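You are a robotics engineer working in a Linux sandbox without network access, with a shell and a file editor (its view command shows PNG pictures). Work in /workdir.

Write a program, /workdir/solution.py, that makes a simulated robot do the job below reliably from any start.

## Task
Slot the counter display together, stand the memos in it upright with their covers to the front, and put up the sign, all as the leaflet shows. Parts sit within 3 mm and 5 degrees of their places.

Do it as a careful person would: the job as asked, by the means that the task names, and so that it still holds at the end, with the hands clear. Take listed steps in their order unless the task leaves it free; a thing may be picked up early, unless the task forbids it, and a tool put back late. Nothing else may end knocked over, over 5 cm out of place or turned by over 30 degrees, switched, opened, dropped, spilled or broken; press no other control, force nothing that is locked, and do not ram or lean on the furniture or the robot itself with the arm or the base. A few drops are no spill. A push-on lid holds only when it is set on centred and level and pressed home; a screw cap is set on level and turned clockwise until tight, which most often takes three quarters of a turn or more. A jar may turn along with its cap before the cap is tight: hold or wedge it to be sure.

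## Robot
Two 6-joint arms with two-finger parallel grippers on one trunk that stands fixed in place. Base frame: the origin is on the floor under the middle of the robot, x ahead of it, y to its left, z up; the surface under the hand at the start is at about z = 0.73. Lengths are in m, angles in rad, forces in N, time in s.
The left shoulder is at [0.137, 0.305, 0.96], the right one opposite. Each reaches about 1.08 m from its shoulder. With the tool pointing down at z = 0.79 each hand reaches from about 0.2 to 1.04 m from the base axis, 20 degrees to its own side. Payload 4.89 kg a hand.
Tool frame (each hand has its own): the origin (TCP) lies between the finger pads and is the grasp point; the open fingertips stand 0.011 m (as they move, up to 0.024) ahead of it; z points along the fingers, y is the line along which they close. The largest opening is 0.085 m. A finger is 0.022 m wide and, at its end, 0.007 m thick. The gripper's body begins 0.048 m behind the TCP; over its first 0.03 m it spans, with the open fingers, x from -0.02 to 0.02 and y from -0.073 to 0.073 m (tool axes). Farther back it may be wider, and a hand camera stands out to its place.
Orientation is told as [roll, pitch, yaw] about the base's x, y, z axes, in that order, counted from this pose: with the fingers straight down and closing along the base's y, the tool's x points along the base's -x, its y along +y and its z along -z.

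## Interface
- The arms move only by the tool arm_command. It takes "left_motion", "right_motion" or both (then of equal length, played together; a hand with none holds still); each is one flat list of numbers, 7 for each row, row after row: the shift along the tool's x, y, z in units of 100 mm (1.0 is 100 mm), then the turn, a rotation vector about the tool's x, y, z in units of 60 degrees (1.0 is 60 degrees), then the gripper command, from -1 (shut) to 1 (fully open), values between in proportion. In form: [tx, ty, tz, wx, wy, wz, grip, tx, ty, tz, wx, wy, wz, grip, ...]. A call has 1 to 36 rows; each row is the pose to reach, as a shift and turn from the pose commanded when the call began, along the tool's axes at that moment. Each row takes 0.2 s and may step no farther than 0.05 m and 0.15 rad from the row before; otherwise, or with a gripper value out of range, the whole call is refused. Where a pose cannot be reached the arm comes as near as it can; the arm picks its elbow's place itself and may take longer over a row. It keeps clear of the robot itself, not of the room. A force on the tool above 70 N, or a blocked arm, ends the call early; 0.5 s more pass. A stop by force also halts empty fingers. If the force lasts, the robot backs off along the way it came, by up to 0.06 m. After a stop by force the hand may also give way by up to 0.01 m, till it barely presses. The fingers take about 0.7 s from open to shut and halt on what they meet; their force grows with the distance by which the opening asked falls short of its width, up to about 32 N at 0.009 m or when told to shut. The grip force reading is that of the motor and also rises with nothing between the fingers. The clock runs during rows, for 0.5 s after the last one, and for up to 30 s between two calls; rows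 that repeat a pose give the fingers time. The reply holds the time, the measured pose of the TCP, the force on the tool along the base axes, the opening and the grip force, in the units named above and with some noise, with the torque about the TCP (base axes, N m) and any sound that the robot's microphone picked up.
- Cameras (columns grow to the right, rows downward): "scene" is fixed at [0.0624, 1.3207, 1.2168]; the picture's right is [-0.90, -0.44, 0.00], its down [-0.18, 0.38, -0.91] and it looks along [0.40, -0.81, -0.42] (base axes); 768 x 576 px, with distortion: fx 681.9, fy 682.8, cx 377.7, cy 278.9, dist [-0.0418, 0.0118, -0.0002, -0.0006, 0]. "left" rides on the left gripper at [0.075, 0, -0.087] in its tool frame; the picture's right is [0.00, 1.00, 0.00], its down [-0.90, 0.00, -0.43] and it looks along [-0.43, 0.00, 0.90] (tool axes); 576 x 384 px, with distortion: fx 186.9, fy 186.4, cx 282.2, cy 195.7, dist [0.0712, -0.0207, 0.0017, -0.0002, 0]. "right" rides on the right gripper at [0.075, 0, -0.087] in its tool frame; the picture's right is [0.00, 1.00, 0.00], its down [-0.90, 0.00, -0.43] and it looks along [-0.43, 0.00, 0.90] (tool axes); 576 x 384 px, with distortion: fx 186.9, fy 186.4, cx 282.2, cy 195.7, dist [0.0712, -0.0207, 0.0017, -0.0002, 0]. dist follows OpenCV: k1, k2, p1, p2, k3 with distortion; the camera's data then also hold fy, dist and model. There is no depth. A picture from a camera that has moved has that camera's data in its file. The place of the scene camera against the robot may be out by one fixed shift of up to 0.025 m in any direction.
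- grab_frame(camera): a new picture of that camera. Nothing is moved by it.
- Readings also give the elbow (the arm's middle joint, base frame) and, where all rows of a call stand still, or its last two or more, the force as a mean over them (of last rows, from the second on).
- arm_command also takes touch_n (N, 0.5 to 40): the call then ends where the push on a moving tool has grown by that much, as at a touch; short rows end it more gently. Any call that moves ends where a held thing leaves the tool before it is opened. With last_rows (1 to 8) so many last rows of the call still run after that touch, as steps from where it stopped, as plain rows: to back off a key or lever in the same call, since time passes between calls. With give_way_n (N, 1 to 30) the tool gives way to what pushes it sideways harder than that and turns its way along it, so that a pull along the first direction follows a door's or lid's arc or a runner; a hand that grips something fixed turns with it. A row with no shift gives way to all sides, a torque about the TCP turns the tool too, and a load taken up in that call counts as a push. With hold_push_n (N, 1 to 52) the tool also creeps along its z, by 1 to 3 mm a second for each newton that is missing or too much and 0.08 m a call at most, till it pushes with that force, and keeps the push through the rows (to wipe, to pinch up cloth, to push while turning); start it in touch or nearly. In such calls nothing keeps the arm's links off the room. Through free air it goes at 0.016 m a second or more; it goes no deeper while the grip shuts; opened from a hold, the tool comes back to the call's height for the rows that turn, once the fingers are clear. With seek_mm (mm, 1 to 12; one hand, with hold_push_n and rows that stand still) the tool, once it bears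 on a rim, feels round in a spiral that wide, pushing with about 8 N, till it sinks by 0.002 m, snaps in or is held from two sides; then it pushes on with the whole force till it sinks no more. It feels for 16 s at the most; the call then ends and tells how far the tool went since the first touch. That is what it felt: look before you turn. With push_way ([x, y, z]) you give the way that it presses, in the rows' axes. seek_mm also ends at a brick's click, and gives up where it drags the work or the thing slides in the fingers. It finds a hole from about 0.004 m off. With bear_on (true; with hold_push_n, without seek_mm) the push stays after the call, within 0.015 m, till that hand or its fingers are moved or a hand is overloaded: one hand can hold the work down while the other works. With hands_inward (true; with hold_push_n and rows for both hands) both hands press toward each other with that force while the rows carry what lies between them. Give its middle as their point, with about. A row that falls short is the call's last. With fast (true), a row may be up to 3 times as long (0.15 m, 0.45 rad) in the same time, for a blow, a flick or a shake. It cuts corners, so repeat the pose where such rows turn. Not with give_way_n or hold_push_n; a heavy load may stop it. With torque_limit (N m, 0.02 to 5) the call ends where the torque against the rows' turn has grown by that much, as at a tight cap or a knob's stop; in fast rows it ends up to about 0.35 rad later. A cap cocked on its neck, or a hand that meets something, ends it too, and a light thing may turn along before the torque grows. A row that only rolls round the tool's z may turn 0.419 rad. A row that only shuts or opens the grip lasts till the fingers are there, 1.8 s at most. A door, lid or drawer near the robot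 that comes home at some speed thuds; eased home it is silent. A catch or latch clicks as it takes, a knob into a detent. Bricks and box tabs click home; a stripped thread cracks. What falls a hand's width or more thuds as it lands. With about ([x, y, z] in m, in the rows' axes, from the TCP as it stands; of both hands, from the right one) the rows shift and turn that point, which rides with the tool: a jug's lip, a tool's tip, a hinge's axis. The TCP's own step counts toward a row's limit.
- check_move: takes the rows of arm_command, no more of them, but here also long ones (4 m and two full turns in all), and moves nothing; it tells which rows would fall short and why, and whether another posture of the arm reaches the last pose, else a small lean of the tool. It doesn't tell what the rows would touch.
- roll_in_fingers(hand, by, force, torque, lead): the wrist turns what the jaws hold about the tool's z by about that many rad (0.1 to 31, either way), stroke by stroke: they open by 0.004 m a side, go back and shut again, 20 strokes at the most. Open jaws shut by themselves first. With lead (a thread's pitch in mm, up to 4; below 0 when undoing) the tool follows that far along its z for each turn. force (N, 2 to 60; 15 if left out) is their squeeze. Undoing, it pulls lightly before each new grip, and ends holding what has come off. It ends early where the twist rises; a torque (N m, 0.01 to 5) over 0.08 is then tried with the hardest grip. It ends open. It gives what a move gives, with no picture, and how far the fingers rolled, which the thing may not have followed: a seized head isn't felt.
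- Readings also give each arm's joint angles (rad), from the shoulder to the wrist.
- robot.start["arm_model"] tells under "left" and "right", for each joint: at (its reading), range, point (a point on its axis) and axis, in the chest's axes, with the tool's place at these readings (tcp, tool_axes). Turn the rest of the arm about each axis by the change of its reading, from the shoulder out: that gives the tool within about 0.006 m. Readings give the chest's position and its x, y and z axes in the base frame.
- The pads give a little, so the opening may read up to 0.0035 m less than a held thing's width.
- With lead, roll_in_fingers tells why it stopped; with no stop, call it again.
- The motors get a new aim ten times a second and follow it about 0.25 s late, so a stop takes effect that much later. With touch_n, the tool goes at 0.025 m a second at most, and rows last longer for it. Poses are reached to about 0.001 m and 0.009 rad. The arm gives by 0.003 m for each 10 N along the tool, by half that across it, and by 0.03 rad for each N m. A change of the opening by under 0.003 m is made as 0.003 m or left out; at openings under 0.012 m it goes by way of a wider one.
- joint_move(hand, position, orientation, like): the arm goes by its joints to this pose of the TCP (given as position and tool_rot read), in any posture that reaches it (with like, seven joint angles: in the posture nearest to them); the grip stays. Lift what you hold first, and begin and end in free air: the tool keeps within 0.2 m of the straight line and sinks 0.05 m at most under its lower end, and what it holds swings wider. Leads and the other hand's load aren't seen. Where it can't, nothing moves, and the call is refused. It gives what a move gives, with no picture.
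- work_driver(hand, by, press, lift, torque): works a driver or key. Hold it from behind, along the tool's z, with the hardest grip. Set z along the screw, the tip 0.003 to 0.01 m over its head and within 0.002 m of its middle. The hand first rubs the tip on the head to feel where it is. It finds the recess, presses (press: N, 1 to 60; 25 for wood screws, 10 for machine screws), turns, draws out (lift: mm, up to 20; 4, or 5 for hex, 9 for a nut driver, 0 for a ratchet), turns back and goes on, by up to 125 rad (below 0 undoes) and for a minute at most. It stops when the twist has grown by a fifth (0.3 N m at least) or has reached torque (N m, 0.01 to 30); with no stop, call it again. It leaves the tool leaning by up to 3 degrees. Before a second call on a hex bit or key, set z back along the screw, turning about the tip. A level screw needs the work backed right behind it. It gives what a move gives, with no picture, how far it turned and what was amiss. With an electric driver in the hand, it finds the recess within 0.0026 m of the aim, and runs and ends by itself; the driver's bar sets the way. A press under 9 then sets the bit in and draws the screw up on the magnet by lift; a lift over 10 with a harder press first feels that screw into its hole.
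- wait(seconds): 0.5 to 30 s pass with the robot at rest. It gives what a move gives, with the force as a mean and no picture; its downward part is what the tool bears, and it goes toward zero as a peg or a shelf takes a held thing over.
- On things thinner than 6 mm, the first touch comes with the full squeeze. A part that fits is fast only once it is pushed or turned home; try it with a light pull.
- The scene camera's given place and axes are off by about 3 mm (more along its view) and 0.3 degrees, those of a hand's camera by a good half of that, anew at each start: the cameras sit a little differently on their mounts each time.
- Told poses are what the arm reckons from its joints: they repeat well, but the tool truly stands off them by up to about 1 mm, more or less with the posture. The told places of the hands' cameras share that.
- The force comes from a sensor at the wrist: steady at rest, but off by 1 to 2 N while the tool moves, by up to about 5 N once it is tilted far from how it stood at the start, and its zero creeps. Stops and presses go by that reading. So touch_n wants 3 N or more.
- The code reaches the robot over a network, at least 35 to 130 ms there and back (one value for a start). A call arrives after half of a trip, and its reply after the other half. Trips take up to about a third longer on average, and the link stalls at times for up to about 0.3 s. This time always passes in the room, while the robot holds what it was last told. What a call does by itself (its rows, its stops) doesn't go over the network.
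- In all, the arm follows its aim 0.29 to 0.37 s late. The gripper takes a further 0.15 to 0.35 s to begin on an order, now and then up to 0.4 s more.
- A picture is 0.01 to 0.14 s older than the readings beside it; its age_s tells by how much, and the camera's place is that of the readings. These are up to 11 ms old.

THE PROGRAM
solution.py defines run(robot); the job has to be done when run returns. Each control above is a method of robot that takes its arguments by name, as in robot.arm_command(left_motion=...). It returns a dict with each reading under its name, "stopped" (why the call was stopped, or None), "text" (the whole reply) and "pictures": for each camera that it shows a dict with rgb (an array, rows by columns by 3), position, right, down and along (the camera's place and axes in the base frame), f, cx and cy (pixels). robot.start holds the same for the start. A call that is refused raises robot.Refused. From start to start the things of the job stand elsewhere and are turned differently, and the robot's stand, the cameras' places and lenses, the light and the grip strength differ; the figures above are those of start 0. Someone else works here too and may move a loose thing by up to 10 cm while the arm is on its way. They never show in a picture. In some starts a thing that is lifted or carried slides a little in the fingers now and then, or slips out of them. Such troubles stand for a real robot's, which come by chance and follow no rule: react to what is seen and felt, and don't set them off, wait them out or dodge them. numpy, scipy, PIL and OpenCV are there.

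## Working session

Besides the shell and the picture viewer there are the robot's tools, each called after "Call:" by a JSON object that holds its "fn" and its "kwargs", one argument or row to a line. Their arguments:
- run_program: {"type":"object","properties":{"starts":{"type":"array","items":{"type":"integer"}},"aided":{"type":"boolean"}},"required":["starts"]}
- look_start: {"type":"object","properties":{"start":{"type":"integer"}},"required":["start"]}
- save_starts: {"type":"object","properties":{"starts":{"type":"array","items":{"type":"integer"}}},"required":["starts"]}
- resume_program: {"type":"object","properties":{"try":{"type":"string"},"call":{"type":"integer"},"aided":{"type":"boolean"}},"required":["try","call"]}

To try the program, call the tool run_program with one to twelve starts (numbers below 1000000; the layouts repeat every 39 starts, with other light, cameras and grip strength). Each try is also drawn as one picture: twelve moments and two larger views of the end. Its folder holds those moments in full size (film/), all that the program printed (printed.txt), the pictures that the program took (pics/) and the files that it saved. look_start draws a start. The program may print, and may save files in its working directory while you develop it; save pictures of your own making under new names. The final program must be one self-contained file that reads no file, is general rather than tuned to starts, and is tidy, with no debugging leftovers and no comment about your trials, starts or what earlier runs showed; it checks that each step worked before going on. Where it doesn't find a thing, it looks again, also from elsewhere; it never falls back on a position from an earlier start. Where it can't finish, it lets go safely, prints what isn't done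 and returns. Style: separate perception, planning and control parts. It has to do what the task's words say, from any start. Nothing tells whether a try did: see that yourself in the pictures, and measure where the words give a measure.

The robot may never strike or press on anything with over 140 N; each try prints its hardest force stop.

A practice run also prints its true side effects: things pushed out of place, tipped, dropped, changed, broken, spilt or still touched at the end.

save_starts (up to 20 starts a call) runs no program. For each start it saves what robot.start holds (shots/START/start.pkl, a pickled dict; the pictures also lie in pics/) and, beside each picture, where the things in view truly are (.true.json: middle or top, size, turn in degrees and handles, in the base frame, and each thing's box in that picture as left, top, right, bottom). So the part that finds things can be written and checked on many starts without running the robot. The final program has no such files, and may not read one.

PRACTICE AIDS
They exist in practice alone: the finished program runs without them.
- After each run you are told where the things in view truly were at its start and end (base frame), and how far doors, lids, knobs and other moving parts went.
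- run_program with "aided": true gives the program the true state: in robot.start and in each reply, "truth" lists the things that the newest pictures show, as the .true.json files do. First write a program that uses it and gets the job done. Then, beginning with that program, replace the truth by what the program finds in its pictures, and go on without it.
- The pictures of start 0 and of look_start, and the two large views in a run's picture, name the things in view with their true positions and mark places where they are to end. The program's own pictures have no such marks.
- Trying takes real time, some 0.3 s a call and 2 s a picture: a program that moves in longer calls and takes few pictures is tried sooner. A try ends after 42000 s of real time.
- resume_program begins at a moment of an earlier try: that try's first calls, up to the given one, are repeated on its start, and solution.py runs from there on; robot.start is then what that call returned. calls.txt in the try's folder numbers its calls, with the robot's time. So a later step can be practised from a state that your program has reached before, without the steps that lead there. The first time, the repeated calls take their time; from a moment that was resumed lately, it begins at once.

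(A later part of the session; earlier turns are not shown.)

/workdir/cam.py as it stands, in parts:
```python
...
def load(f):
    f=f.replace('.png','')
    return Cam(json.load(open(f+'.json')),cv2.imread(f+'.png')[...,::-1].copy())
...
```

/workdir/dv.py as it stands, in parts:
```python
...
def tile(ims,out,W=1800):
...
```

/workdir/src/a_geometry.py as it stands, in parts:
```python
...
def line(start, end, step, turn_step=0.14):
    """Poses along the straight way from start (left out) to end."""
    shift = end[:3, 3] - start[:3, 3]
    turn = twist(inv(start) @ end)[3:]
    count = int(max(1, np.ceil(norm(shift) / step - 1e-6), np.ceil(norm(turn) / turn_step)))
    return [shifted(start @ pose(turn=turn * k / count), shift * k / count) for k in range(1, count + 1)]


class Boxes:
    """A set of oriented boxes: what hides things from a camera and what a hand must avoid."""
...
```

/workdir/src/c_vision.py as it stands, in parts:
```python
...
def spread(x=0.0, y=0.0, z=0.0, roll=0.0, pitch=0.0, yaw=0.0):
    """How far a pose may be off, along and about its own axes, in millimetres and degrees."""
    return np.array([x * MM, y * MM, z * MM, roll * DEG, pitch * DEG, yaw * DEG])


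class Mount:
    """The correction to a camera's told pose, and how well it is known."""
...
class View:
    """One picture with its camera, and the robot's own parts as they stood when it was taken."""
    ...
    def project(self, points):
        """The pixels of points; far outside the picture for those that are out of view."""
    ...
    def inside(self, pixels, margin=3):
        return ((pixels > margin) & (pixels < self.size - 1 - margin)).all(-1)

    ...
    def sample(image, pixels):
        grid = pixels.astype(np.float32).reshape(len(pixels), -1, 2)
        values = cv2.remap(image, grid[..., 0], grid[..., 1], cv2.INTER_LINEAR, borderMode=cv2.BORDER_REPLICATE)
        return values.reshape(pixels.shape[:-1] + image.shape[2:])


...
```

```bash
cd /workdir && cat dv.py t1.py tr.py lib1.py sheet.py; ls runs runs/*/ | head -80
```

```text
"""offline helpers"""
import glob,json,os,pickle,sys
import numpy as np,cv2
for f in sorted(glob.glob('/workdir/src/[a-z]_*.py')): exec(compile(open(f).read(),f,'exec'))
np.set_printoptions(precision=2,suppress=True,linewidth=170)
CAM_NOM=pose([0.075,0,-0.087],np.array([[0,1,0],[-0.9026,0,-0.4304],[-0.4304,0,0.9026]]).T)
def loadpic(f):
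    f=f.replace('.png',''); d=json.load(open(f+'.json')); d['rgb']=cv2.imread(f+'.png')[...,::-1].copy(); return d
def mkview(f,mount,opening=0.085):
    v=View(loadpic(f),mount,Boxes())
    if 'scene' not in f: v.robot_boxes=gripper_boxes(opening).at(v.told@inv(CAM_NOM)).grown(0.001); v.robot_boxes=Boxes(np.delete(v.robot_boxes.frames,[4,5],0),np.delete(v.robot_boxes.halves,[4,5],0))
    return v
def draw(view,fitter,bodies,scale=3,crop=True,gain=1.0,pad=15):
    im=cv2.resize(np.clip(view.rgb[...,::-1]*float(gain),0,255).astype(np.uint8),None,fx=scale,fy=scale,interpolation=cv2.INTER_CUBIC); px=[]
    for t in fitter.traces([view],bodies):
        t.look(2); o,w=t.nearest(0.8); px.append(t.pixels)
        for p,ww in zip(t.pixels,w):
            q=(p+0.5)*scale-0.5
            cv2.circle(im,(int(q[0]*16),int(q[1]*16)),14,(0,255,0) if ww>0.4 else (255,0,255),-1,cv2.LINE_AA,4)
    if crop and px:
        px=np.concatenate(px); a=np.maximum(px.min(0)-pad,0).astype(int)*scale; b=(px.max(0)+pad).astype(int)*scale
        im=im[int(a[1]):int(b[1]),int(a[0]):int(b[0])]
    return im
def tile(ims,out,W=1800):
    rows=[];cur=[];w=0
    for im in ims:
        if w+im.shape[1]>W and cur: rows.append(cur);cur=[];w=0
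        cur.append(im[:,:W]);w+=im.shape[1]
    rows.append(cur); R=[]
    for r in rows:
        h=max(i.shape[0] for i in r); x=np.hstack([cv2.copyMakeBorder(i,0,h-i.shape[0],0,0,0) for i in r]); R.append(cv2.copyMakeBorder(x,0,0,0,W-x.shape[1],0))
    cv2.imwrite(out,np.vstack(R),[1,90])
def mm(T): t=twist(T); return np.r_[t[:3]*1000,t[3:]/DEG]
def filled(rack):
    L=[]
    for sh,T in RACK_SEATS[rack.shape]:
        b=Body(sh,T,rack); b.seat=T; L.append(b)
    return L
from dv import *
import time
m=Mount(spread(2,2,2,.2,.2,.2))
V=[mkview(f'runs/003_start10/pics/{k:03d}_left',m) for k in (2,4,7,9,11,14,16)]+[mkview(f'runs/004_start10/pics/{k:03d}_left',m,0) for k in (25,27,29,32,34,36,39,41)]+[mkview(f'runs/006_start10/pics/{k:03d}_left',m) for k in (2,5,7,10,12,15,18,20,23)]
base=Body(BASE,standing(.516,.52,.73,-121*DEG))
ur=Body(UPRIGHT_RACK,standing(.330,.542,.73,3*DEG)); rr=Body(RAIL_RACK,standing(.530,.8435,.73,-12*DEG)); lr=Body(LONG_RACK,standing(.498,.28,.73,-100*DEG)); sr=Body(SHORT_RACK,standing(.4655,.136,.73,-101*DEG))
racks=[ur,rr,lr,sr]; parts={r:filled(r) for r in racks}
ALL=[base]+racks+sum(parts.values(),[]); F=Fitter(ALL)
t=time.time()
for k in range(3):
    d=F.refine(V,[base],{base:spread(5,5,0,0,0,2),m:m.doubt},{m:np.eye(4)},widths=(2,1.5,1,.7))
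    print(mm(base.local),mm(m.local),np.sqrt(np.diag(d[m]))*1000,F.match(V,[base]),time.time()-t)
for r in racks:
    P=[p for p in parts[r] if p.shape is not SIGN]
    F.search(V,P,r,spread(4,4,0,0,0,2)); F.refine(V,P,{r:spread(5,5,0,0,0,2),**{p:spread(.5,.5,.3,1,.1,.2) for p in P}})
    print(r.shape.name,mm(r.local),F.match(V,P),F.match(V,[r]))
    for p in P: print('   ',mm(p.local))
s=parts[ur][-1]; F.search(V,[s],s,spread(6,0,6,0,5,0)); F.refine(V,[s],{s:spread(5,5,5,3,5,5)}); print(mm(s.local),F.match(V,[s]))
pickle.dump([b.local for b in ALL]+[m.local],open('t1.pkl','wb'))
def scan(body,build,vals,names,rng=4,step=0.5,views=V):
    vals=list(vals)
    for it in range(2):
        for i in range(len(vals)):
            best=None
            for d in np.arange(-rng,rng+.01,step) if it==0 else np.arange(-.6,.61,.2):
                v=list(vals); v[i]+=d; body.shape=build(*v); s=F.match(views,[body]).share
                if best is None or s>best[0]: best=(s,v)
            vals=best[1]
    body.shape=build(*vals); print(dict(zip(names,np.round(vals,1).tolist())),round(best[0],3))
scan(ur,lambda a,b,c,d,e,f:rack_shape('u',(-a,a,-b,b,0,c),(-d,d,-e,-b,0,f)),(28,76,24,17,110,30),'a b c d e f'.split(),step=1)
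scan(rr,lambda a,b,c:rack_shape('u',(-a,a,-b,b,0,c)),(104,70,20),'abc',step=1)
scan(lr,lambda a,b,c:rack_shape('u',(-a,a,-b,b,0,c)),(28,102,30),'abc',step=1)
scan(sr,lambda a,b,c:rack_shape('u',(-a,a,-b,b,0,c)),(28,81,30),'abc',step=1)
def sg(w,top,e,lo,hi,t):
    return Shape("sign", (-4, 4, -4, 4, 0, 122), (4, 54, -1, 1, 84, 120)).block(-w,w,-w,w,0,top,3).block(4,e,-t,t,lo,hi,3)
scan(s,sg,(4,122,54,84,120,1),'w top e lo hi t'.split(),1.5)
for b in (base,):
    res={}
    for t in F.traces(V,[b]):
        t.look(2); o,w=t.nearest(0.8); g=t.gain@b.pose[:3,:3]; P=t.edges[:,0]*1000; D=t.edges[:,1]
        for p,d,gg,oo,ww in zip(P,D,g,o,w):
            if abs(d[0])>.9: key=('y',round(p[1],1),round(p[2])); ax=1
            else: key=('x',round(p[0],1)); ax=0
            res.setdefault(key,[]).append((gg[ax]/1000,oo,ww))
    for k in sorted(res):
        a=np.array(res[k]); 
        if len(a)>25: print(k,round((a[:,0]*a[:,1]*a[:,2]).sum()/(a[:,0]**2*a[:,2]).sum(),2),end='; ')
from meas import grid
import cam
c=cam.load('runs/006_start10/pics/036_scene'); T=np.array([[-0.9622,-0.2399,-0.1292,0.2655],[-0.2725,0.8436,0.4626,1.1478],[-0.002,0.4803,-0.8771,1.2418]])
p=T[:,3]+T[:,1]*(0.004-0.0172)
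im=cam.ortho(c,p-T[:,0]*.03+T[:,2]*0.0,T[:,0],T[:,2],.09,.14,.00014)
cv2.imwrite('v/a.jpg',grid(im,-.03,0,.00014))
import json,glob,pickle,numpy as np
def things(i):
    out=[]
    for c in ('scene','left','right'):
        for t in json.load(open(f'shots/{i}/pics/000_{c}.true.json'))['things']:
            if not any(o['name']==t['name'] and o['centre']==t['centre'] for o in out): out.append(t)
    return out
if __name__=='__main__':
  names=set()
  for i in range(40):
    T=things(i); s=pickle.load(open(f'shots/{i}/start.pkl','rb'))
    names|={(t['name'],tuple(t['size'])) for t in T}
    def f(n):
        L=[t for t in T if t['name']==n]
        if not L: return '-'
        c=np.mean([t['centre'] for t in L],0)
        return f"{len(L)}x({c[0]:.2f},{c[1]:.2f}) {sorted(set(int(t['yaw']) for t in L))}"
    print(i,'z',[t['foot_top_z'][0] for t in T if t['name']=='display base'],'B',f('display base'),'U',f('slotted upright'),'N',f('name rail'),'M',f('pocket memo'),[ (t['name'],t['centre'],t['yaw']) for t in T if t['name'] not in('display base','slotted upright','name rail','slotted rail','pocket memo')],'L',np.round(s['left_position'],2),'R',np.round(s['right_position'],2))
  print(names)
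Rot=Rotation
R0=FINGERS_DOWN
def rpy2R(r): return Rot.from_euler('xyz',r).as_matrix()@R0
def Rz(a): return Rot.from_euler('z',a).as_matrix()
def Ry(a): return Rot.from_euler('y',a).as_matrix()
def Rx(a): return Rot.from_euler('x',a).as_matrix()
def G(w): return w/0.085*2-1
class A:
    def __init__(s,robot):
        s.r=robot; s.last=robot.start; s.g={'left':1,'right':1}
        s.arm={h:Arm(robot.start['arm_model'][h],np.array(robot.start['chest position'])) for h in s.g}
    def T(s,h): return pose(s.last[h+'_position'],rpy2R(s.last[h+'_tool_rot']))
    def rows(s,h,Ts,g=None,**kw):
        if g is None: g=s.g[h]
        s.g[h]=g
        base=s.T(h)
        for k in range(0,len(Ts),36):
            rows=[]
            for T in Ts[k:k+36]:
                D=inv(base)@T; rows+=list(D[:3,3]*10)+list(Rot.from_matrix(D[:3,:3]).as_rotvec()/np.radians(60))+[g]
            base=T
            s.last=s.r.arm_command(**{h+'_motion':[float(x) for x in rows]},**kw)
            if s.last['stopped']: print('STOP',s.last['stopped']); break
        return s.last
    def line(s,h,p,R,g=None,step=0.04,hold=0,**kw):
        T0=s.T(h); d=np.array(p)-T0[:3,3]; w=Rot.from_matrix(R@T0[:3,:3].T).as_rotvec()
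        n=max(1,int(np.ceil(max(np.linalg.norm(d)/step,np.linalg.norm(w)/0.14))))
        return s.rows(h,[pose(T0[:3,3]+d*i/n,Rot.from_rotvec(w*i/n).as_matrix()@T0[:3,:3]) for i in list(range(1,n+1))+[n]*hold],g,**kw)
    def jm(s,h,p,R,g=None):
        a=s.arm[h]; q0=a.joints(s.T(h)); q1=a.joints(pose(p,R)); assert np.isfinite(q1).all()
        n=1
        while True:
            Ts=a.frames(q0+(q1-q0)*np.linspace(0,1,n+1)[:,None])[0]
            D=inv(Ts[:-1])@Ts[1:]
            if np.linalg.norm(D[:,:3,3],axis=1).max()<0.045 and Rot.from_matrix(D[:,:3,:3]).magnitude().max()<0.14: break
            n+=1
        return s.rows(h,list(Ts[1:]),g)
import cv2,sys,numpy as np
def sheet(files,out,cols=2,scale=1.6,crop=None):
    ims=[]
    for f in files:
        im=cv2.imread(f)
        if crop: im=im[crop[1]:crop[3],crop[0]:crop[2]]
        im=cv2.resize(im,None,fx=scale,fy=scale,interpolation=cv2.INTER_CUBIC if scale>=1 else cv2.INTER_AREA)
        cv2.putText(im,f.split('/')[-1],(5,18),0,0.55,(0,0,255),1); ims.append(im)
    h=max(i.shape[0] for i in ims); w=max(i.shape[1] for i in ims)
    ims=[cv2.copyMakeBorder(i,0,h-i.shape[0],0,w-i.shape[1],0) for i in ims]
    while len(ims)%cols: ims.append(np.zeros_like(ims[0]))
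    cv2.imwrite(out,np.vstack([np.hstack(ims[r:r+cols]) for r in range(0,len(ims),cols)]),[1,92])
if __name__=='__main__':
    a=sys.argv
    sheet(a[5:],a[1],int(a[2]),float(a[3]),None if a[4]=='-' else [int(x) for x in a[4].split(',')])
runs:
003_start10
004_start10
005_start10
006_start10
007_start10
007_start13

runs/003_start10/:
calls.txt
film
film.png
pics
printed.txt
solution.py

runs/004_start10/:
calls.txt
film
film.png
pics
printed.txt
solution.py

runs/005_start10/:
calls.txt
film
film.png
pics
printed.txt
solution.py

runs/006_start10/:
calls.txt
film
film.png
pics
printed.txt
solution.py

runs/007_start10/:
calls.txt
film
film.png
log.pkl
pics
printed.txt
solution.py

runs/007_start13/:
calls.txt
film
film.png
log.pkl
pics
printed.txt
solution.py
```

View /workdir/start0/pics/000_scene.png

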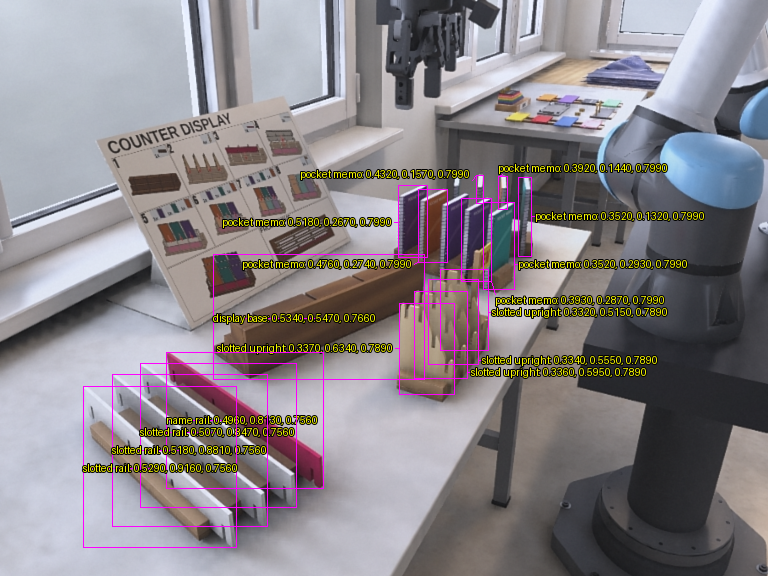

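```bash
cd /workdir && python3 tr.py | cut -c1-330 | head -42; ls runs/003_start10/pics | grep png | tr '\n' ' '; cat runs/003_start10/pics/002_left.json; python3 -c "
import pickle
s=pickle.load(open('shots/0/start.pkl','rb'))
print(s.keys()); print(s['pictures']['left'].keys()); print(s['arm_model']['left'])"
```

```text
0 z [0.73] B 1x(0.53,0.55) [69] U 4x(0.33,0.57) [-92] N 1x(0.50,0.81) [-18] M 7x(0.42,0.22) [-99, -72] [] L [0.42 0.5  1.07] R [0.56 0.04 1.04]
1 z [0.73] B 1x(0.83,-0.04) [53] U 4x(0.72,0.05) [-153] N 1x(0.93,0.20) [-50] M 7x(0.54,-0.25) [-136, -110] [] L [0.58 0.13 1.01] R [ 0.6  -0.28  1.06]
2 z [0.73] B 1x(0.49,0.55) [-78] U 4x(0.34,0.55) [-81] N 1x(0.51,0.82) [24] M 7x(0.51,0.22) [-96, -63] [] L [0.21 0.91 1.08] R [0.56 0.06 1.06]
3 z [0.73] B 1x(0.77,0.09) [-152] U 4x(0.68,0.23) [-142] N 1x(1.05,0.22) [-25] M 7x(0.51,-0.05) [-135, -132] [] L [0.53 0.3  1.03] R [ 0.53 -0.18  1.08]
4 z [0.73] B 1x(0.56,0.52) [93] U 4x(0.36,0.63) [-72] N 1x(0.44,0.78) [-4] M 7x(0.40,0.22) [-88, -85] [] L [0.21 0.92 1.04] R [0.47 0.07 1.07]
5 z [0.73] B 1x(0.76,0.04) [53] U 4x(0.66,0.20) [-133] N 1x(0.94,0.28) [-59] M 7x(0.48,-0.11) [-139, -133] [] L [0.65 0.37 1.06] R [ 0.7  -0.33  1.04]
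6 z [0.73] B 1x(0.86,0.18) [-47] U 4x(0.69,0.13) [-127] N 1x(1.00,0.23) [-38] M 7x(0.59,-0.16) [-113, -99] [] L [0.52 0.21 1.09] R [ 0.54 -0.16  1.03]
7 z [0.73] B 1x(0.83,-0.06) [-134] U 4x(0.73,0.07) [-159] N 1x(0.98,0.16) [-68] M 7x(0.49,-0.20) [-128, -123] [] L [0.53 0.17 1.09] R [ 0.61 -0.39  1.04]
8 z [0.73] B 1x(0.64,0.43) [-91] U 4x(0.47,0.45) [-81] N 1x(0.53,0.68) [8] M 7x(0.56,0.14) [-94, -75] [] L [0.47 0.65 1.  ] R [0.47 0.04 1.01]
9 z [0.73] B 1x(0.79,-0.14) [-147] U 4x(0.72,0.05) [-138] N 1x(0.95,0.05) [-42] M 7x(0.47,-0.26) [-137, -113] [] L [0.42 0.55 1.12] R [ 0.56 -0.33  1.08]
10 z [0.73] B 1x(0.52,0.52) [-121] U 4x(0.33,0.54) [-87] N 1x(0.52,0.79) [-12] M 7x(0.48,0.22) [-101, -100] [] L [0.36 0.49 1.03] R [0.47 0.08 1.03]
11 z [0.73] B 1x(0.48,0.51) [-74] U 4x(0.33,0.46) [-102] N 1x(0.57,0.76) [25] M 7x(0.40,0.18) [-94, -76] [] L [0.44 0.52 1.06] R [0.38 0.07 1.08]
12 z [0.73] B 1x(0.82,-0.13) [-126] U 4x(0.68,-0.03) [-120] N 1x(0.96,0.10) [-34] M 7x(0.57,-0.33) [-173, -144] [] L [0.55 0.09 1.04] R [ 0.56 -0.45  1.02]
13 z [0.73] B 1x(0.87,0.05) [-125] U 4x(0.69,0.21) [-154] N 1x(0.97,0.27) [-54] M 7x(0.52,-0.07) [-152, -121] [] L [0.65 0.35 1.09] R [ 0.54 -0.16  1.08]
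14 z [0.73] B 1x(0.81,-0.11) [-143] U 4x(0.65,0.01) [-153] N 1x(0.94,0.09) [-56] M 7x(0.52,-0.27) [-137, -121] [] L [0.54 0.14 1.01] R [ 0.55 -0.4   1.02]
15 z [0.73] B 1x(0.87,0.03) [39] U 4x(0.76,0.13) [-159] N 1x(1.03,0.20) [-31] M 7x(0.66,-0.18) [-166, -137] [] L [0.6  0.27 1.06] R [ 0.68 -0.23  1.05]
16 z [0.73] B 1x(0.82,-0.05) [33] U 4x(0.74,0.10) [-133] N 1x(0.93,0.15) [-33] M 7x(0.47,-0.15) [-146, -138] [] L [0.53 0.19 1.08] R [ 0.59 -0.33  0.99]
17 z [0.73] B 1x(0.85,-0.11) [48] U 4x(0.80,0.07) [-118] N 1x(0.99,0.13) [-27] M 7x(0.55,-0.27) [-141, -131] [] L [0.53 0.18 1.04] R [ 0.56 -0.34  1.03]
18 z [0.73] B 1x(0.76,-0.05) [-123] U 4x(0.65,0.05) [-131] N 1x(0.92,0.15) [-55] M 7x(0.54,-0.26) [-172, -130] [] L [0.54 0.16 1.06] R [ 0.59 -0.37  1.1 ]
19 z [0.73] B 1x(0.76,-0.07) [-137] U 4x(0.66,0.02) [-156] N 1x(1.01,0.04) [-19] M 7x(0.49,-0.26) [-130, -128] [] L [0.55 0.08 1.07] R [ 0.55 -0.41  1.03]
20 z [0.73] B 1x(0.48,0.51) [95] U 4x(0.30,0.50) [-72] N 1x(0.46,0.73) [13] M 7x(0.42,0.17) [-79, -60] [] L [0.21 0.91 1.01] R [0.46 0.09 1.01]
21 z [0.73] B 1x(0.74,0.06) [-131] U 4x(0.65,0.17) [-155] N 1x(0.97,0.19) [-51] M 7x(0.49,-0.13) [-138, -135] [] L [0.53 0.18 1.03] R [ 0.59 -0.2   1.03]
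22 z [0.73] B 1x(0.46,0.50) [-104] U 4x(0.28,0.59) [-76] N 1x(0.53,0.75) [9] M 7x(0.35,0.19) [-82, -78] [] L [0.21 0.92 1.08] R [0.56 0.02 1.  ]
23 z [0.73] B 1x(0.63,0.46) [91] U 4x(0.50,0.48) [-106] N 1x(0.72,0.75) [10] M 7x(0.58,0.18) [-94, -90] [] L [0.43 0.66 1.01] R [0.56 0.02 1.07]
24 z [0.73] B 1x(0.81,-0.10) [-159] U 4x(0.66,0.02) [-160] N 1x(0.96,0.12) [-20] M 7x(0.54,-0.25) [-154, -140] [] L [0.58 0.13 1.07] R [ 0.68 -0.38  1.03]
25 z [0.73] B 1x(0.85,-0.07) [-113] U 4x(0.73,0.15) [-130] N 1x(1.03,0.19) [-37] M 7x(0.54,-0.18) [-143, -129] [] L [0.67 0.26 1.08] R [ 0.62 -0.23  1.1 ]
26 z [0.73] B 1x(0.51,0.54) [-79] U 4x(0.36,0.57) [-97] N 1x(0.42,0.75) [-5] M 7x(0.36,0.23) [-107, -102] [] L [0.21 0.91 1.  ] R [0.56 0.05 1.06]
27 z [0.73] B 1x(0.55,0.42) [-115] U 4x(0.37,0.39) [-88] N 1x(0.50,0.67) [-18] M 7x(0.48,0.12) [-95, -89] [] L [0.42 0.56 1.03] R [0.47 0.07 1.05]
28 z [0.73] B 1x(0.58,0.53) [-97] U 4x(0.38,0.58) [-93] N 1x(0.47,0.74) [5] M 7x(0.49,0.21) [-94, -66] [] L [0.35 0.89 1.01] R [0.56 0.02 1.02]
29 z [0.73] B 1x(0.81,-0.08) [-129] U 4x(0.69,0.03) [-161] N 1x(1.01,0.04) [-36] M 7x(0.53,-0.28) [-132, -116] [] L [0.64 0.18 1.  ] R [ 0.57 -0.32  1.08]
30 z [0.73] B 1x(0.57,0.51) [125] U 4x(0.36,0.48) [-88] N 1x(0.52,0.74) [20] M 7x(0.51,0.18) [-116, -106] [] L [0.31 0.78 1.04] R [0.47 0.07 1.04]
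31 z [0.73] B 1x(0.47,0.60) [-116] U 4x(0.29,0.61) [-93] N 1x(0.52,0.84) [1] M 7x(0.37,0.27) [-101, -87] [] L [0.21 0.93 1.02] R [0.56 0.01 1.09]
32 z [0.73] B 1x(0.81,-0.17) [63] U 4x(0.73,0.04) [-136] N 1x(0.94,0.01) [-39] M 7x(0.47,-0.29) [-160, -123] [] L [0.59 0.09 1.05] R [ 0.54 -0.41  1.08]
33 z [0.73] B 1x(0.78,-0.01) [56] U 4x(0.71,0.11) [-141] N 1x(0.91,0.22) [-62] M 7x(0.52,-0.19) [-142, -130] [] L [0.65 0.2  1.06] R [ 0.51 -0.24  1.06]
34 z [0.73] B 1x(0.82,-0.14) [-154] U 4x(0.72,0.03) [-135] N 1x(1.03,0.06) [-23] M 7x(0.56,-0.33) [-155, -129] [] L [0.54 0.14 1.06] R [ 0.52 -0.4   1.09]
35 z [0.73] B 1x(0.74,0.12) [35] U 4x(0.70,0.28) [-126] N 1x(0.88,0.33) [-50] M 7x(0.48,-0.03) [-143, -122] [] L [0.51 0.38 1.06] R [ 0.55 -0.1   1.02]
36 z [0.73] B 1x(0.78,-0.07) [-161] U 4x(0.67,0.07) [-143] N 1x(1.01,0.09) [-16] M 7x(0.52,-0.24) [-138, -128] [] L [0.58 0.18 1.03] R [ 0.54 -0.27  1.1 ]
37 z [0.73] B 1x(0.78,0.11) [57] U 4x(0.73,0.27) [-145] N 1x(0.94,0.31) [-57] M 7x(0.51,-0.05) [-136, -114] [] L [0.55 0.37 1.03] R [ 0.55 -0.1   1.03]
38 z [0.73] B 1x(0.56,0.44) [-110] U 4x(0.39,0.45) [-87] N 1x(0.57,0.69) [5] M 7x(0.48,0.12) [-122, -81] [] L [0.32 0.79 1.05] R [0.56 0.01 1.01]
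39 z [0.73] B 1x(0.53,0.55) [69] U 4x(0.33,0.58) [-92] N 1x(0.50,0.81) [-18] M 7x(0.42,0.22) [-99, -72] [] L [0.42 0.5  1.05] R [0.47 0.07 1.06]
{('pocket memo', (0.081, 0.008, 0.127)), ('name rail', (0.288, 0.004, 0.04)), ('display base', (0.328, 0.089, 0.072)), ('slotted upright', (0.004, 0.073, 0.106)), ('slotted rail', (0.288, 0.004, 0.04))}
000_left.png 000_right.png 000_scene.png 002_left.png 004_left.png 007_left.png 009_left.png 011_left.png 014_left.png 016_left.png 017_scene.png {"position": [0.371, 0.5496, 1.042], "right": [0.0004, 1.0, -0.0002], "down": [0.9025, -0.0004, 0.4306], "along": [0.4306, -0.0004, -0.9025], "f": 186.9, "cx": 282.2, "cy": 195.7, "fy": 186.4, "dist": [0.0712, -0.0207, 0.0017, -0.0002, 0], "model": "radial", "age_s": 0.023}dict_keys(['stopped', 'text', 'clock', 'left_position', 'left_tool_rot', 'left_force', 'left_torque', 'left_grip_width', 'left_finger_force', 'left_joint angles', 'left_elbow', 'right_position', 'right_tool_rot', 'right_force', 'right_torque', 'right_grip_width', 'right_finger_force', 'right_joint angles', 'right_elbow', 'chest position', 'chest axes', 'pictures', 'arm_model'])
dict_keys(['position', 'right', 'down', 'along', 'f', 'cx', 'cy', 'fy', 'dist', 'model', 'age_s', 'rgb'])
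{'at': [-0.588, -0.36495, 0.0, 2.05076, 1.68581, 1.5701, -0.58835], 'range': [[-2.96706, 2.96706], [-1.65806, 1.95477], [0.0, 0.0], [0.03491, 2.86234], [-1.15192, 4.76475], [-2.96706, 2.96706], [-3.05433, 3.05433]], 'point': [[0.06, 0.42, 0.0], [0.1365, 0.3052, 0.0], [0.1365, 0.3052, 0.0], [-0.0624, 0.33, 0.397], [0.2617, 0.546, 0.352], [0.3321, 0.4403, 0.352], [0.4154, 0.4958, 0.2521]], 'axis': [[0.0, 0.0, -1.0], [-0.5547, 0.8321, 0.0], [0.0, 0.0, 0.0], [-0.5547, 0.8321, 0.0], [0.5547, -0.8321, 0.0], [0.8321, 0.5547, 0.0001], [-0.0005, 0.0006, 1.0]], 'slides': [False, False, False, False, False, False, False], 'tcp': [0.4154, 0.4957, 0.11], 'tool_axes': [[-1.0, 0.0003, -0.0005], [0.0003, 1.0, -0.0006], [0.0005, -0.0006, -1.0]]}
```

```bash
cd /workdir && python3 sheet.py v/a.jpg 4 0.8 - $(for i in 1 2 5 8 12 22; do echo shots/$i/pics/000_left.png shots/$i/pics/000_right.png; done); python3 -c "
import pickle,cv2
from dv import *
for k,i in enumerate((1,2,5,8,12,22)):
    s=pickle.load(open(f'shots/{i}/start.pkl','rb'))
    for h in ('left','right'): cv2.imwrite(f'v/s{k}{h}.png',s['pictures'][h]['rgb'][...,::-1])
"; python3 sheet.py v/a.jpg 4 0.8 - v/s[0-5]*.png
```

```text
(no output)
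```

View /workdir/v/a.jpg

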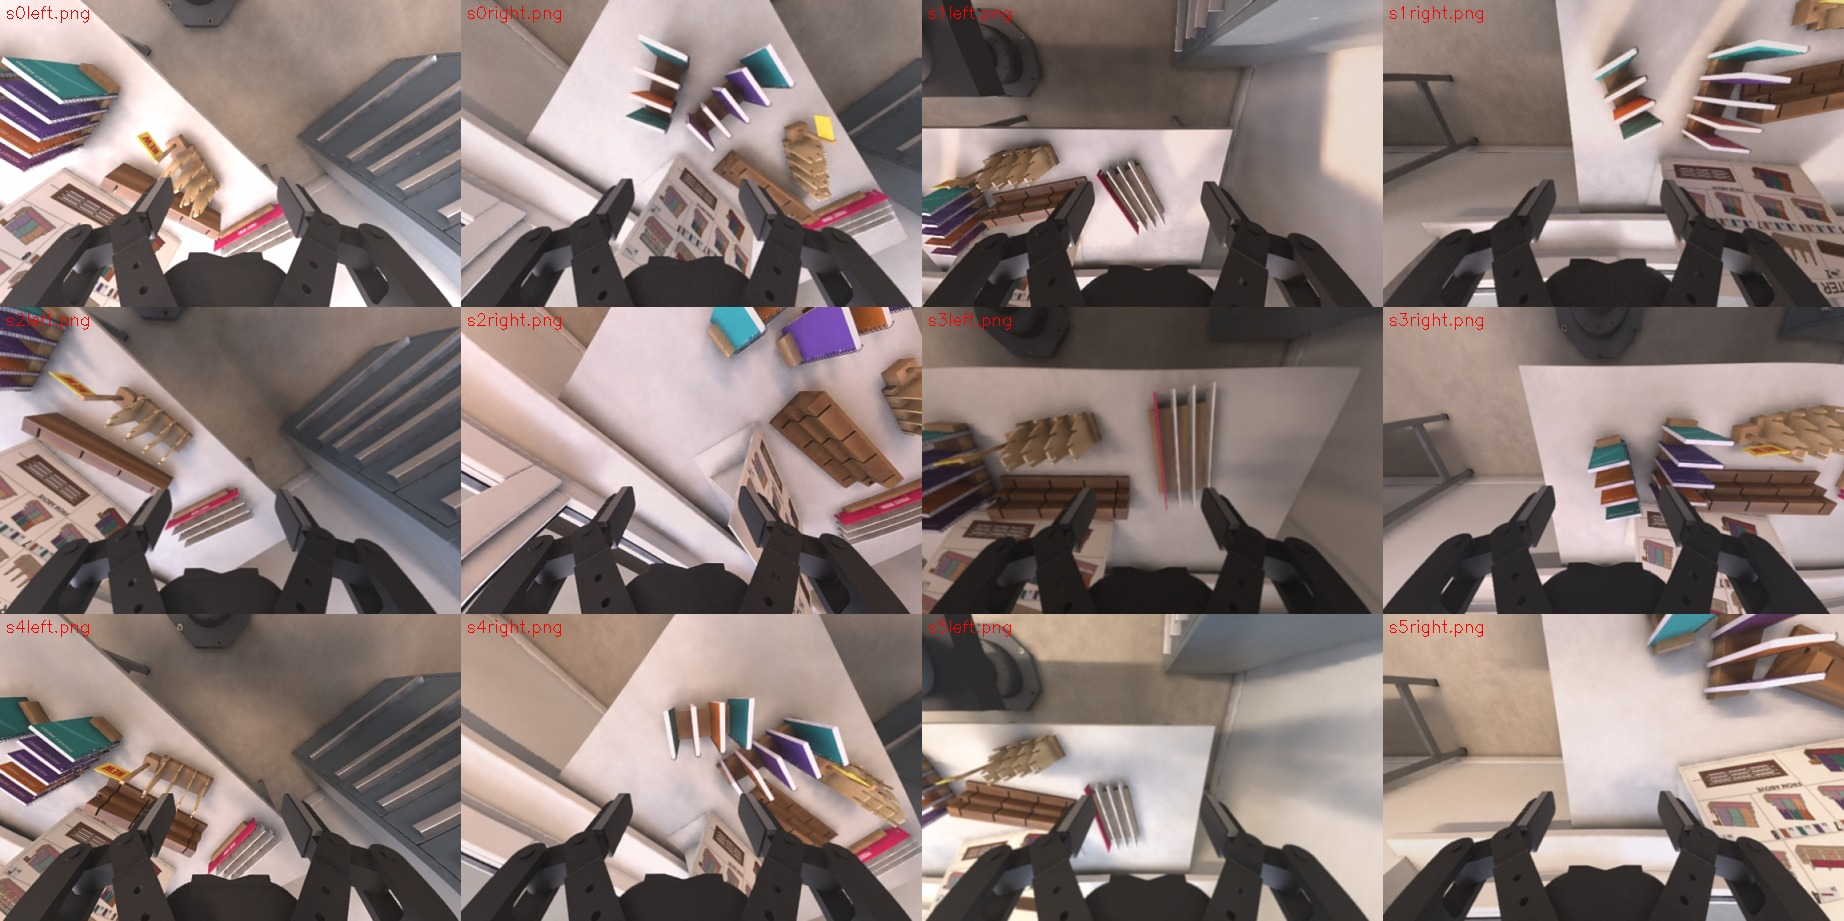

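```bash
cd /workdir && cat > t2.py <<'E'
from dv import *
ims=[]
for i in (1,9,35,32,8,22):
    s=pickle.load(open(f'shots/{i}/start.pkl','rb'))
    v=View(s['pictures']['left'],Mount(spread()),Boxes()); w=View(s['pictures']['right'],Mount(spread()),Boxes())
    for z,vv in ((0,v),(0.73,w)):
        xs=np.arange(1.6,-0.4,-0.007); ys=np.arange(1.6,-1.0,-0.007)
        P=np.stack(np.broadcast_arrays(xs[:,None],ys[None],z),-1)
        px=vv.project(P); im=(View.sample(vv.rgb,px)*vv.inside(px)[...,None])[...,::-1].astype(np.uint8).copy()
        for x in np.arange(0,1.6,.5): cv2.line(im,(0,int((1.6-x)/.007)),(1000,int((1.6-x)/.007)),(0,0,255),1)
        for y in np.arange(-.5,1.6,.5): cv2.line(im,(int((1.6-y)/.007),0),(int((1.6-y)/.007),1000),(0,0,255) if y else (255,0,0),1)
        cv2.putText(im,f'{i} z{z}',(5,15),0,.5,(0,255,0)); ims.append(im)
tile(ims,'v/a.jpg',1490)
E
python3 t2.py
```

```text
(no output)
```

View /workdir/v/a.jpg

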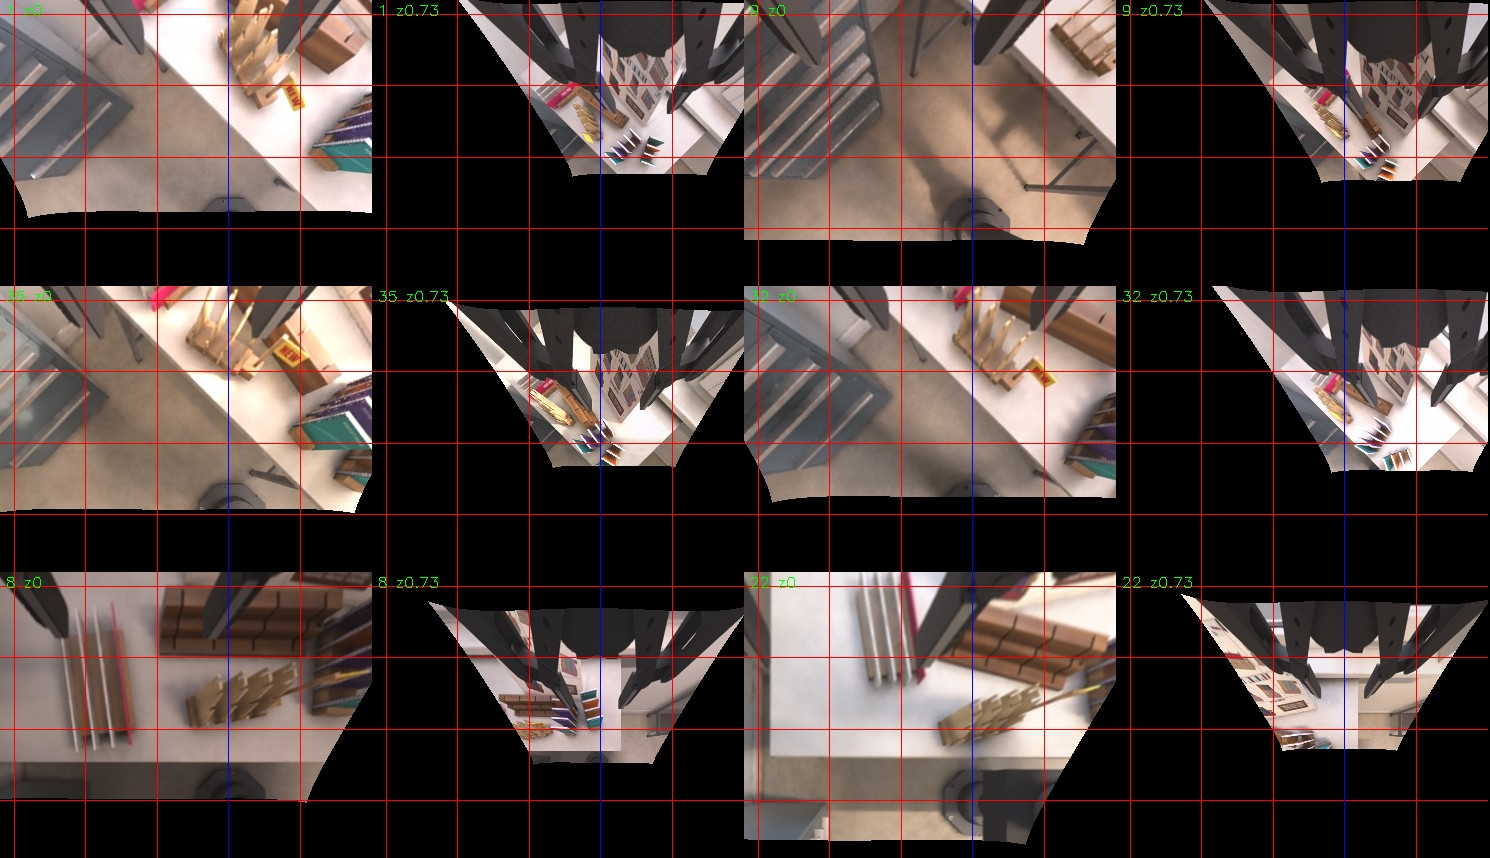

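```bash
cd /workdir && head -c 900 runs/007_start13/calls.txt; echo; ls runs/003_start10/film | head -20 | tr '\n' ' '; python3 -c "
import pickle,numpy as np
S=[pickle.load(open(f'shots/{i}/start.pkl','rb')) for i in range(40)]
print(np.ptp([s['chest position'] for s in S],axis=0),np.ptp([s['chest axes'] for s in S],axis=0).max())
print(np.ptp([s['left_tool_rot'] for s in S],axis=0),np.ptp([s['right_tool_rot'] for s in S],axis=0))
for s in S[:39:2]: print(np.round(s['pictures']['scene']['position'],2),np.round(s['pictures']['scene']['along'],2),round(s['pictures']['scene']['f']),round(s['pictures']['left']['f']),round(s['pictures']['right']['f']))
"; cat solution.py | tail -40 | head -5; python3 - <<'E'
import pickle
L=pickle.load(open('/workdir/runs/007_start13/log.pkl','rb')); print(type(L),len(L)); print(str(L[0])[:600])
E
```

```text
1 1.6 s arm_command
2 2.5 s arm_command
3 3.4 s arm_command
4 4.3 s arm_command
5 5.2 s arm_command
6 6.1 s arm_command
7 7.0 s arm_command
8 7.9 s arm_command
9 8.8 s arm_command
10 9.7 s arm_command
11 10.6 s arm_command
12 11.5 s arm_command
13 12.4 s arm_command
14 13.3 s arm_command
15 14.2 s arm_command
16 15.1 s arm_command
17 16.0 s arm_command
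18 16.9 s arm_command
19 17.8 s arm_command
20 18.7 s arm_command
21 19.6 s arm_command
22 20.5 s arm_command
23 21.4 s arm_command
24 22.3 s arm_command
25 23.2 s arm_command
26 24.1 s arm_command
27 25.0 s arm_command
28 25.9 s arm_command
29 26.9 s arm_command
30 27.7 s arm_command
31 28.6 s arm_command
32 29.5 s arm_command
33 30.4 s arm_command
34 31.3 s arm_command
35 32.2 s arm_command
36 33.1 s arm_command
37 34.0 s arm_command
38 34.9 s arm_command
39 35.8 s arm_command
40 36.7 s arm_command
41 37.6 s arm_command
42 38.5 s arm_com
00_0s.png 01_0s.png 02_6s.png 03_6s.png 04_6s.png 05_13s.png 06_13s.png 07_17s.png 08_17s.png 09_17s.png 10_17s.png 11_17s.png [0.0004 0.0004 0.0004] 0.0006000000000000001
[0.005 0.004 0.004] [0.004 0.004 0.004]
[0.06 1.32 1.22] [ 0.4  -0.81 -0.42] 682 187 187
[0.05 1.33 1.16] [ 0.4  -0.84 -0.37] 670 187 187
[0.2  1.33 1.22] [ 0.27 -0.85 -0.45] 631 187 187
[1.15 0.85 1.09] [-0.41 -0.86 -0.29] 674 187 187
[0.16 1.19 1.2 ] [ 0.4  -0.81 -0.42] 639 187 187
[0.21 1.33 1.29] [ 0.23 -0.83 -0.51] 662 187 187
[1.08 0.73 1.16] [-0.35 -0.86 -0.38] 647 187 187
[1.12 0.67 1.3 ] [-0.44 -0.75 -0.5 ] 623 187 187
[1.08 0.76 1.19] [-0.39 -0.82 -0.41] 644 187 187
[1.26 0.62 1.29] [-0.58 -0.64 -0.5 ] 593 187 187
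[0.28 1.32 1.22] [ 0.2  -0.88 -0.43] 647 187 187
[ 0.2  -0.39  1.22] [ 0.23  0.89 -0.4 ] 680 187 187
[0.24 0.06 2.1 ] [ 0.34 -0.05 -0.94] 750 187 187
[ 0.16 -0.36  1.19] [ 0.35  0.87 -0.35] 750 187 187
[ 0.06 -0.66  1.35] [ 0.37  0.84 -0.4 ] 750 187 187
[0.26 1.29 1.23] [ 0.22 -0.86 -0.46] 597 187 187
[1.21 0.55 1.21] [-0.56 -0.71 -0.43] 643 187 187
[1.07 0.77 1.16] [-0.33 -0.87 -0.36] 696 187 187
[-0.17 -0.06  1.21] [ 0.94 -0.09 -0.33] 750 187 187
[ 0.13 -0.46  1.11] [ 0.46  0.86 -0.24] 750 187 187
            if s.last['stopped']: print('STOP',s.last['stopped']); break
        return s.last
    def line(s,h,p,R,g=None,step=0.04,hold=0,**kw):
        T0=s.T(h); d=np.array(p)-T0[:3,3]; w=Rot.from_matrix(R@T0[:3,:3].T).as_rotvec()
        n=max(1,int(np.ceil(max(np.linalg.norm(d)/step,np.linalg.norm(w)/0.14))))
<class 'list'> 224
('ramp0', array([[-1.     ,  0.     ,  0.     ,  0.64675],
       [ 0.     ,  1.     ,  0.     ,  0.352  ],
       [ 0.     ,  0.     , -1.     ,  1.0934 ],
       [ 0.     ,  0.     ,  0.     ,  1.     ]]), array([[-1.    ,  0.    ,  0.    ,  0.6469],
       [ 0.    ,  1.    ,  0.    ,  0.3521],
       [ 0.    ,  0.    , -1.    ,  1.0934],
       [ 0.    ,  0.    ,  0.    ,  1.    ]]), [-0.113, 0.202, 0.0, 1.471, 1.674, 1.571, -0.113])
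```

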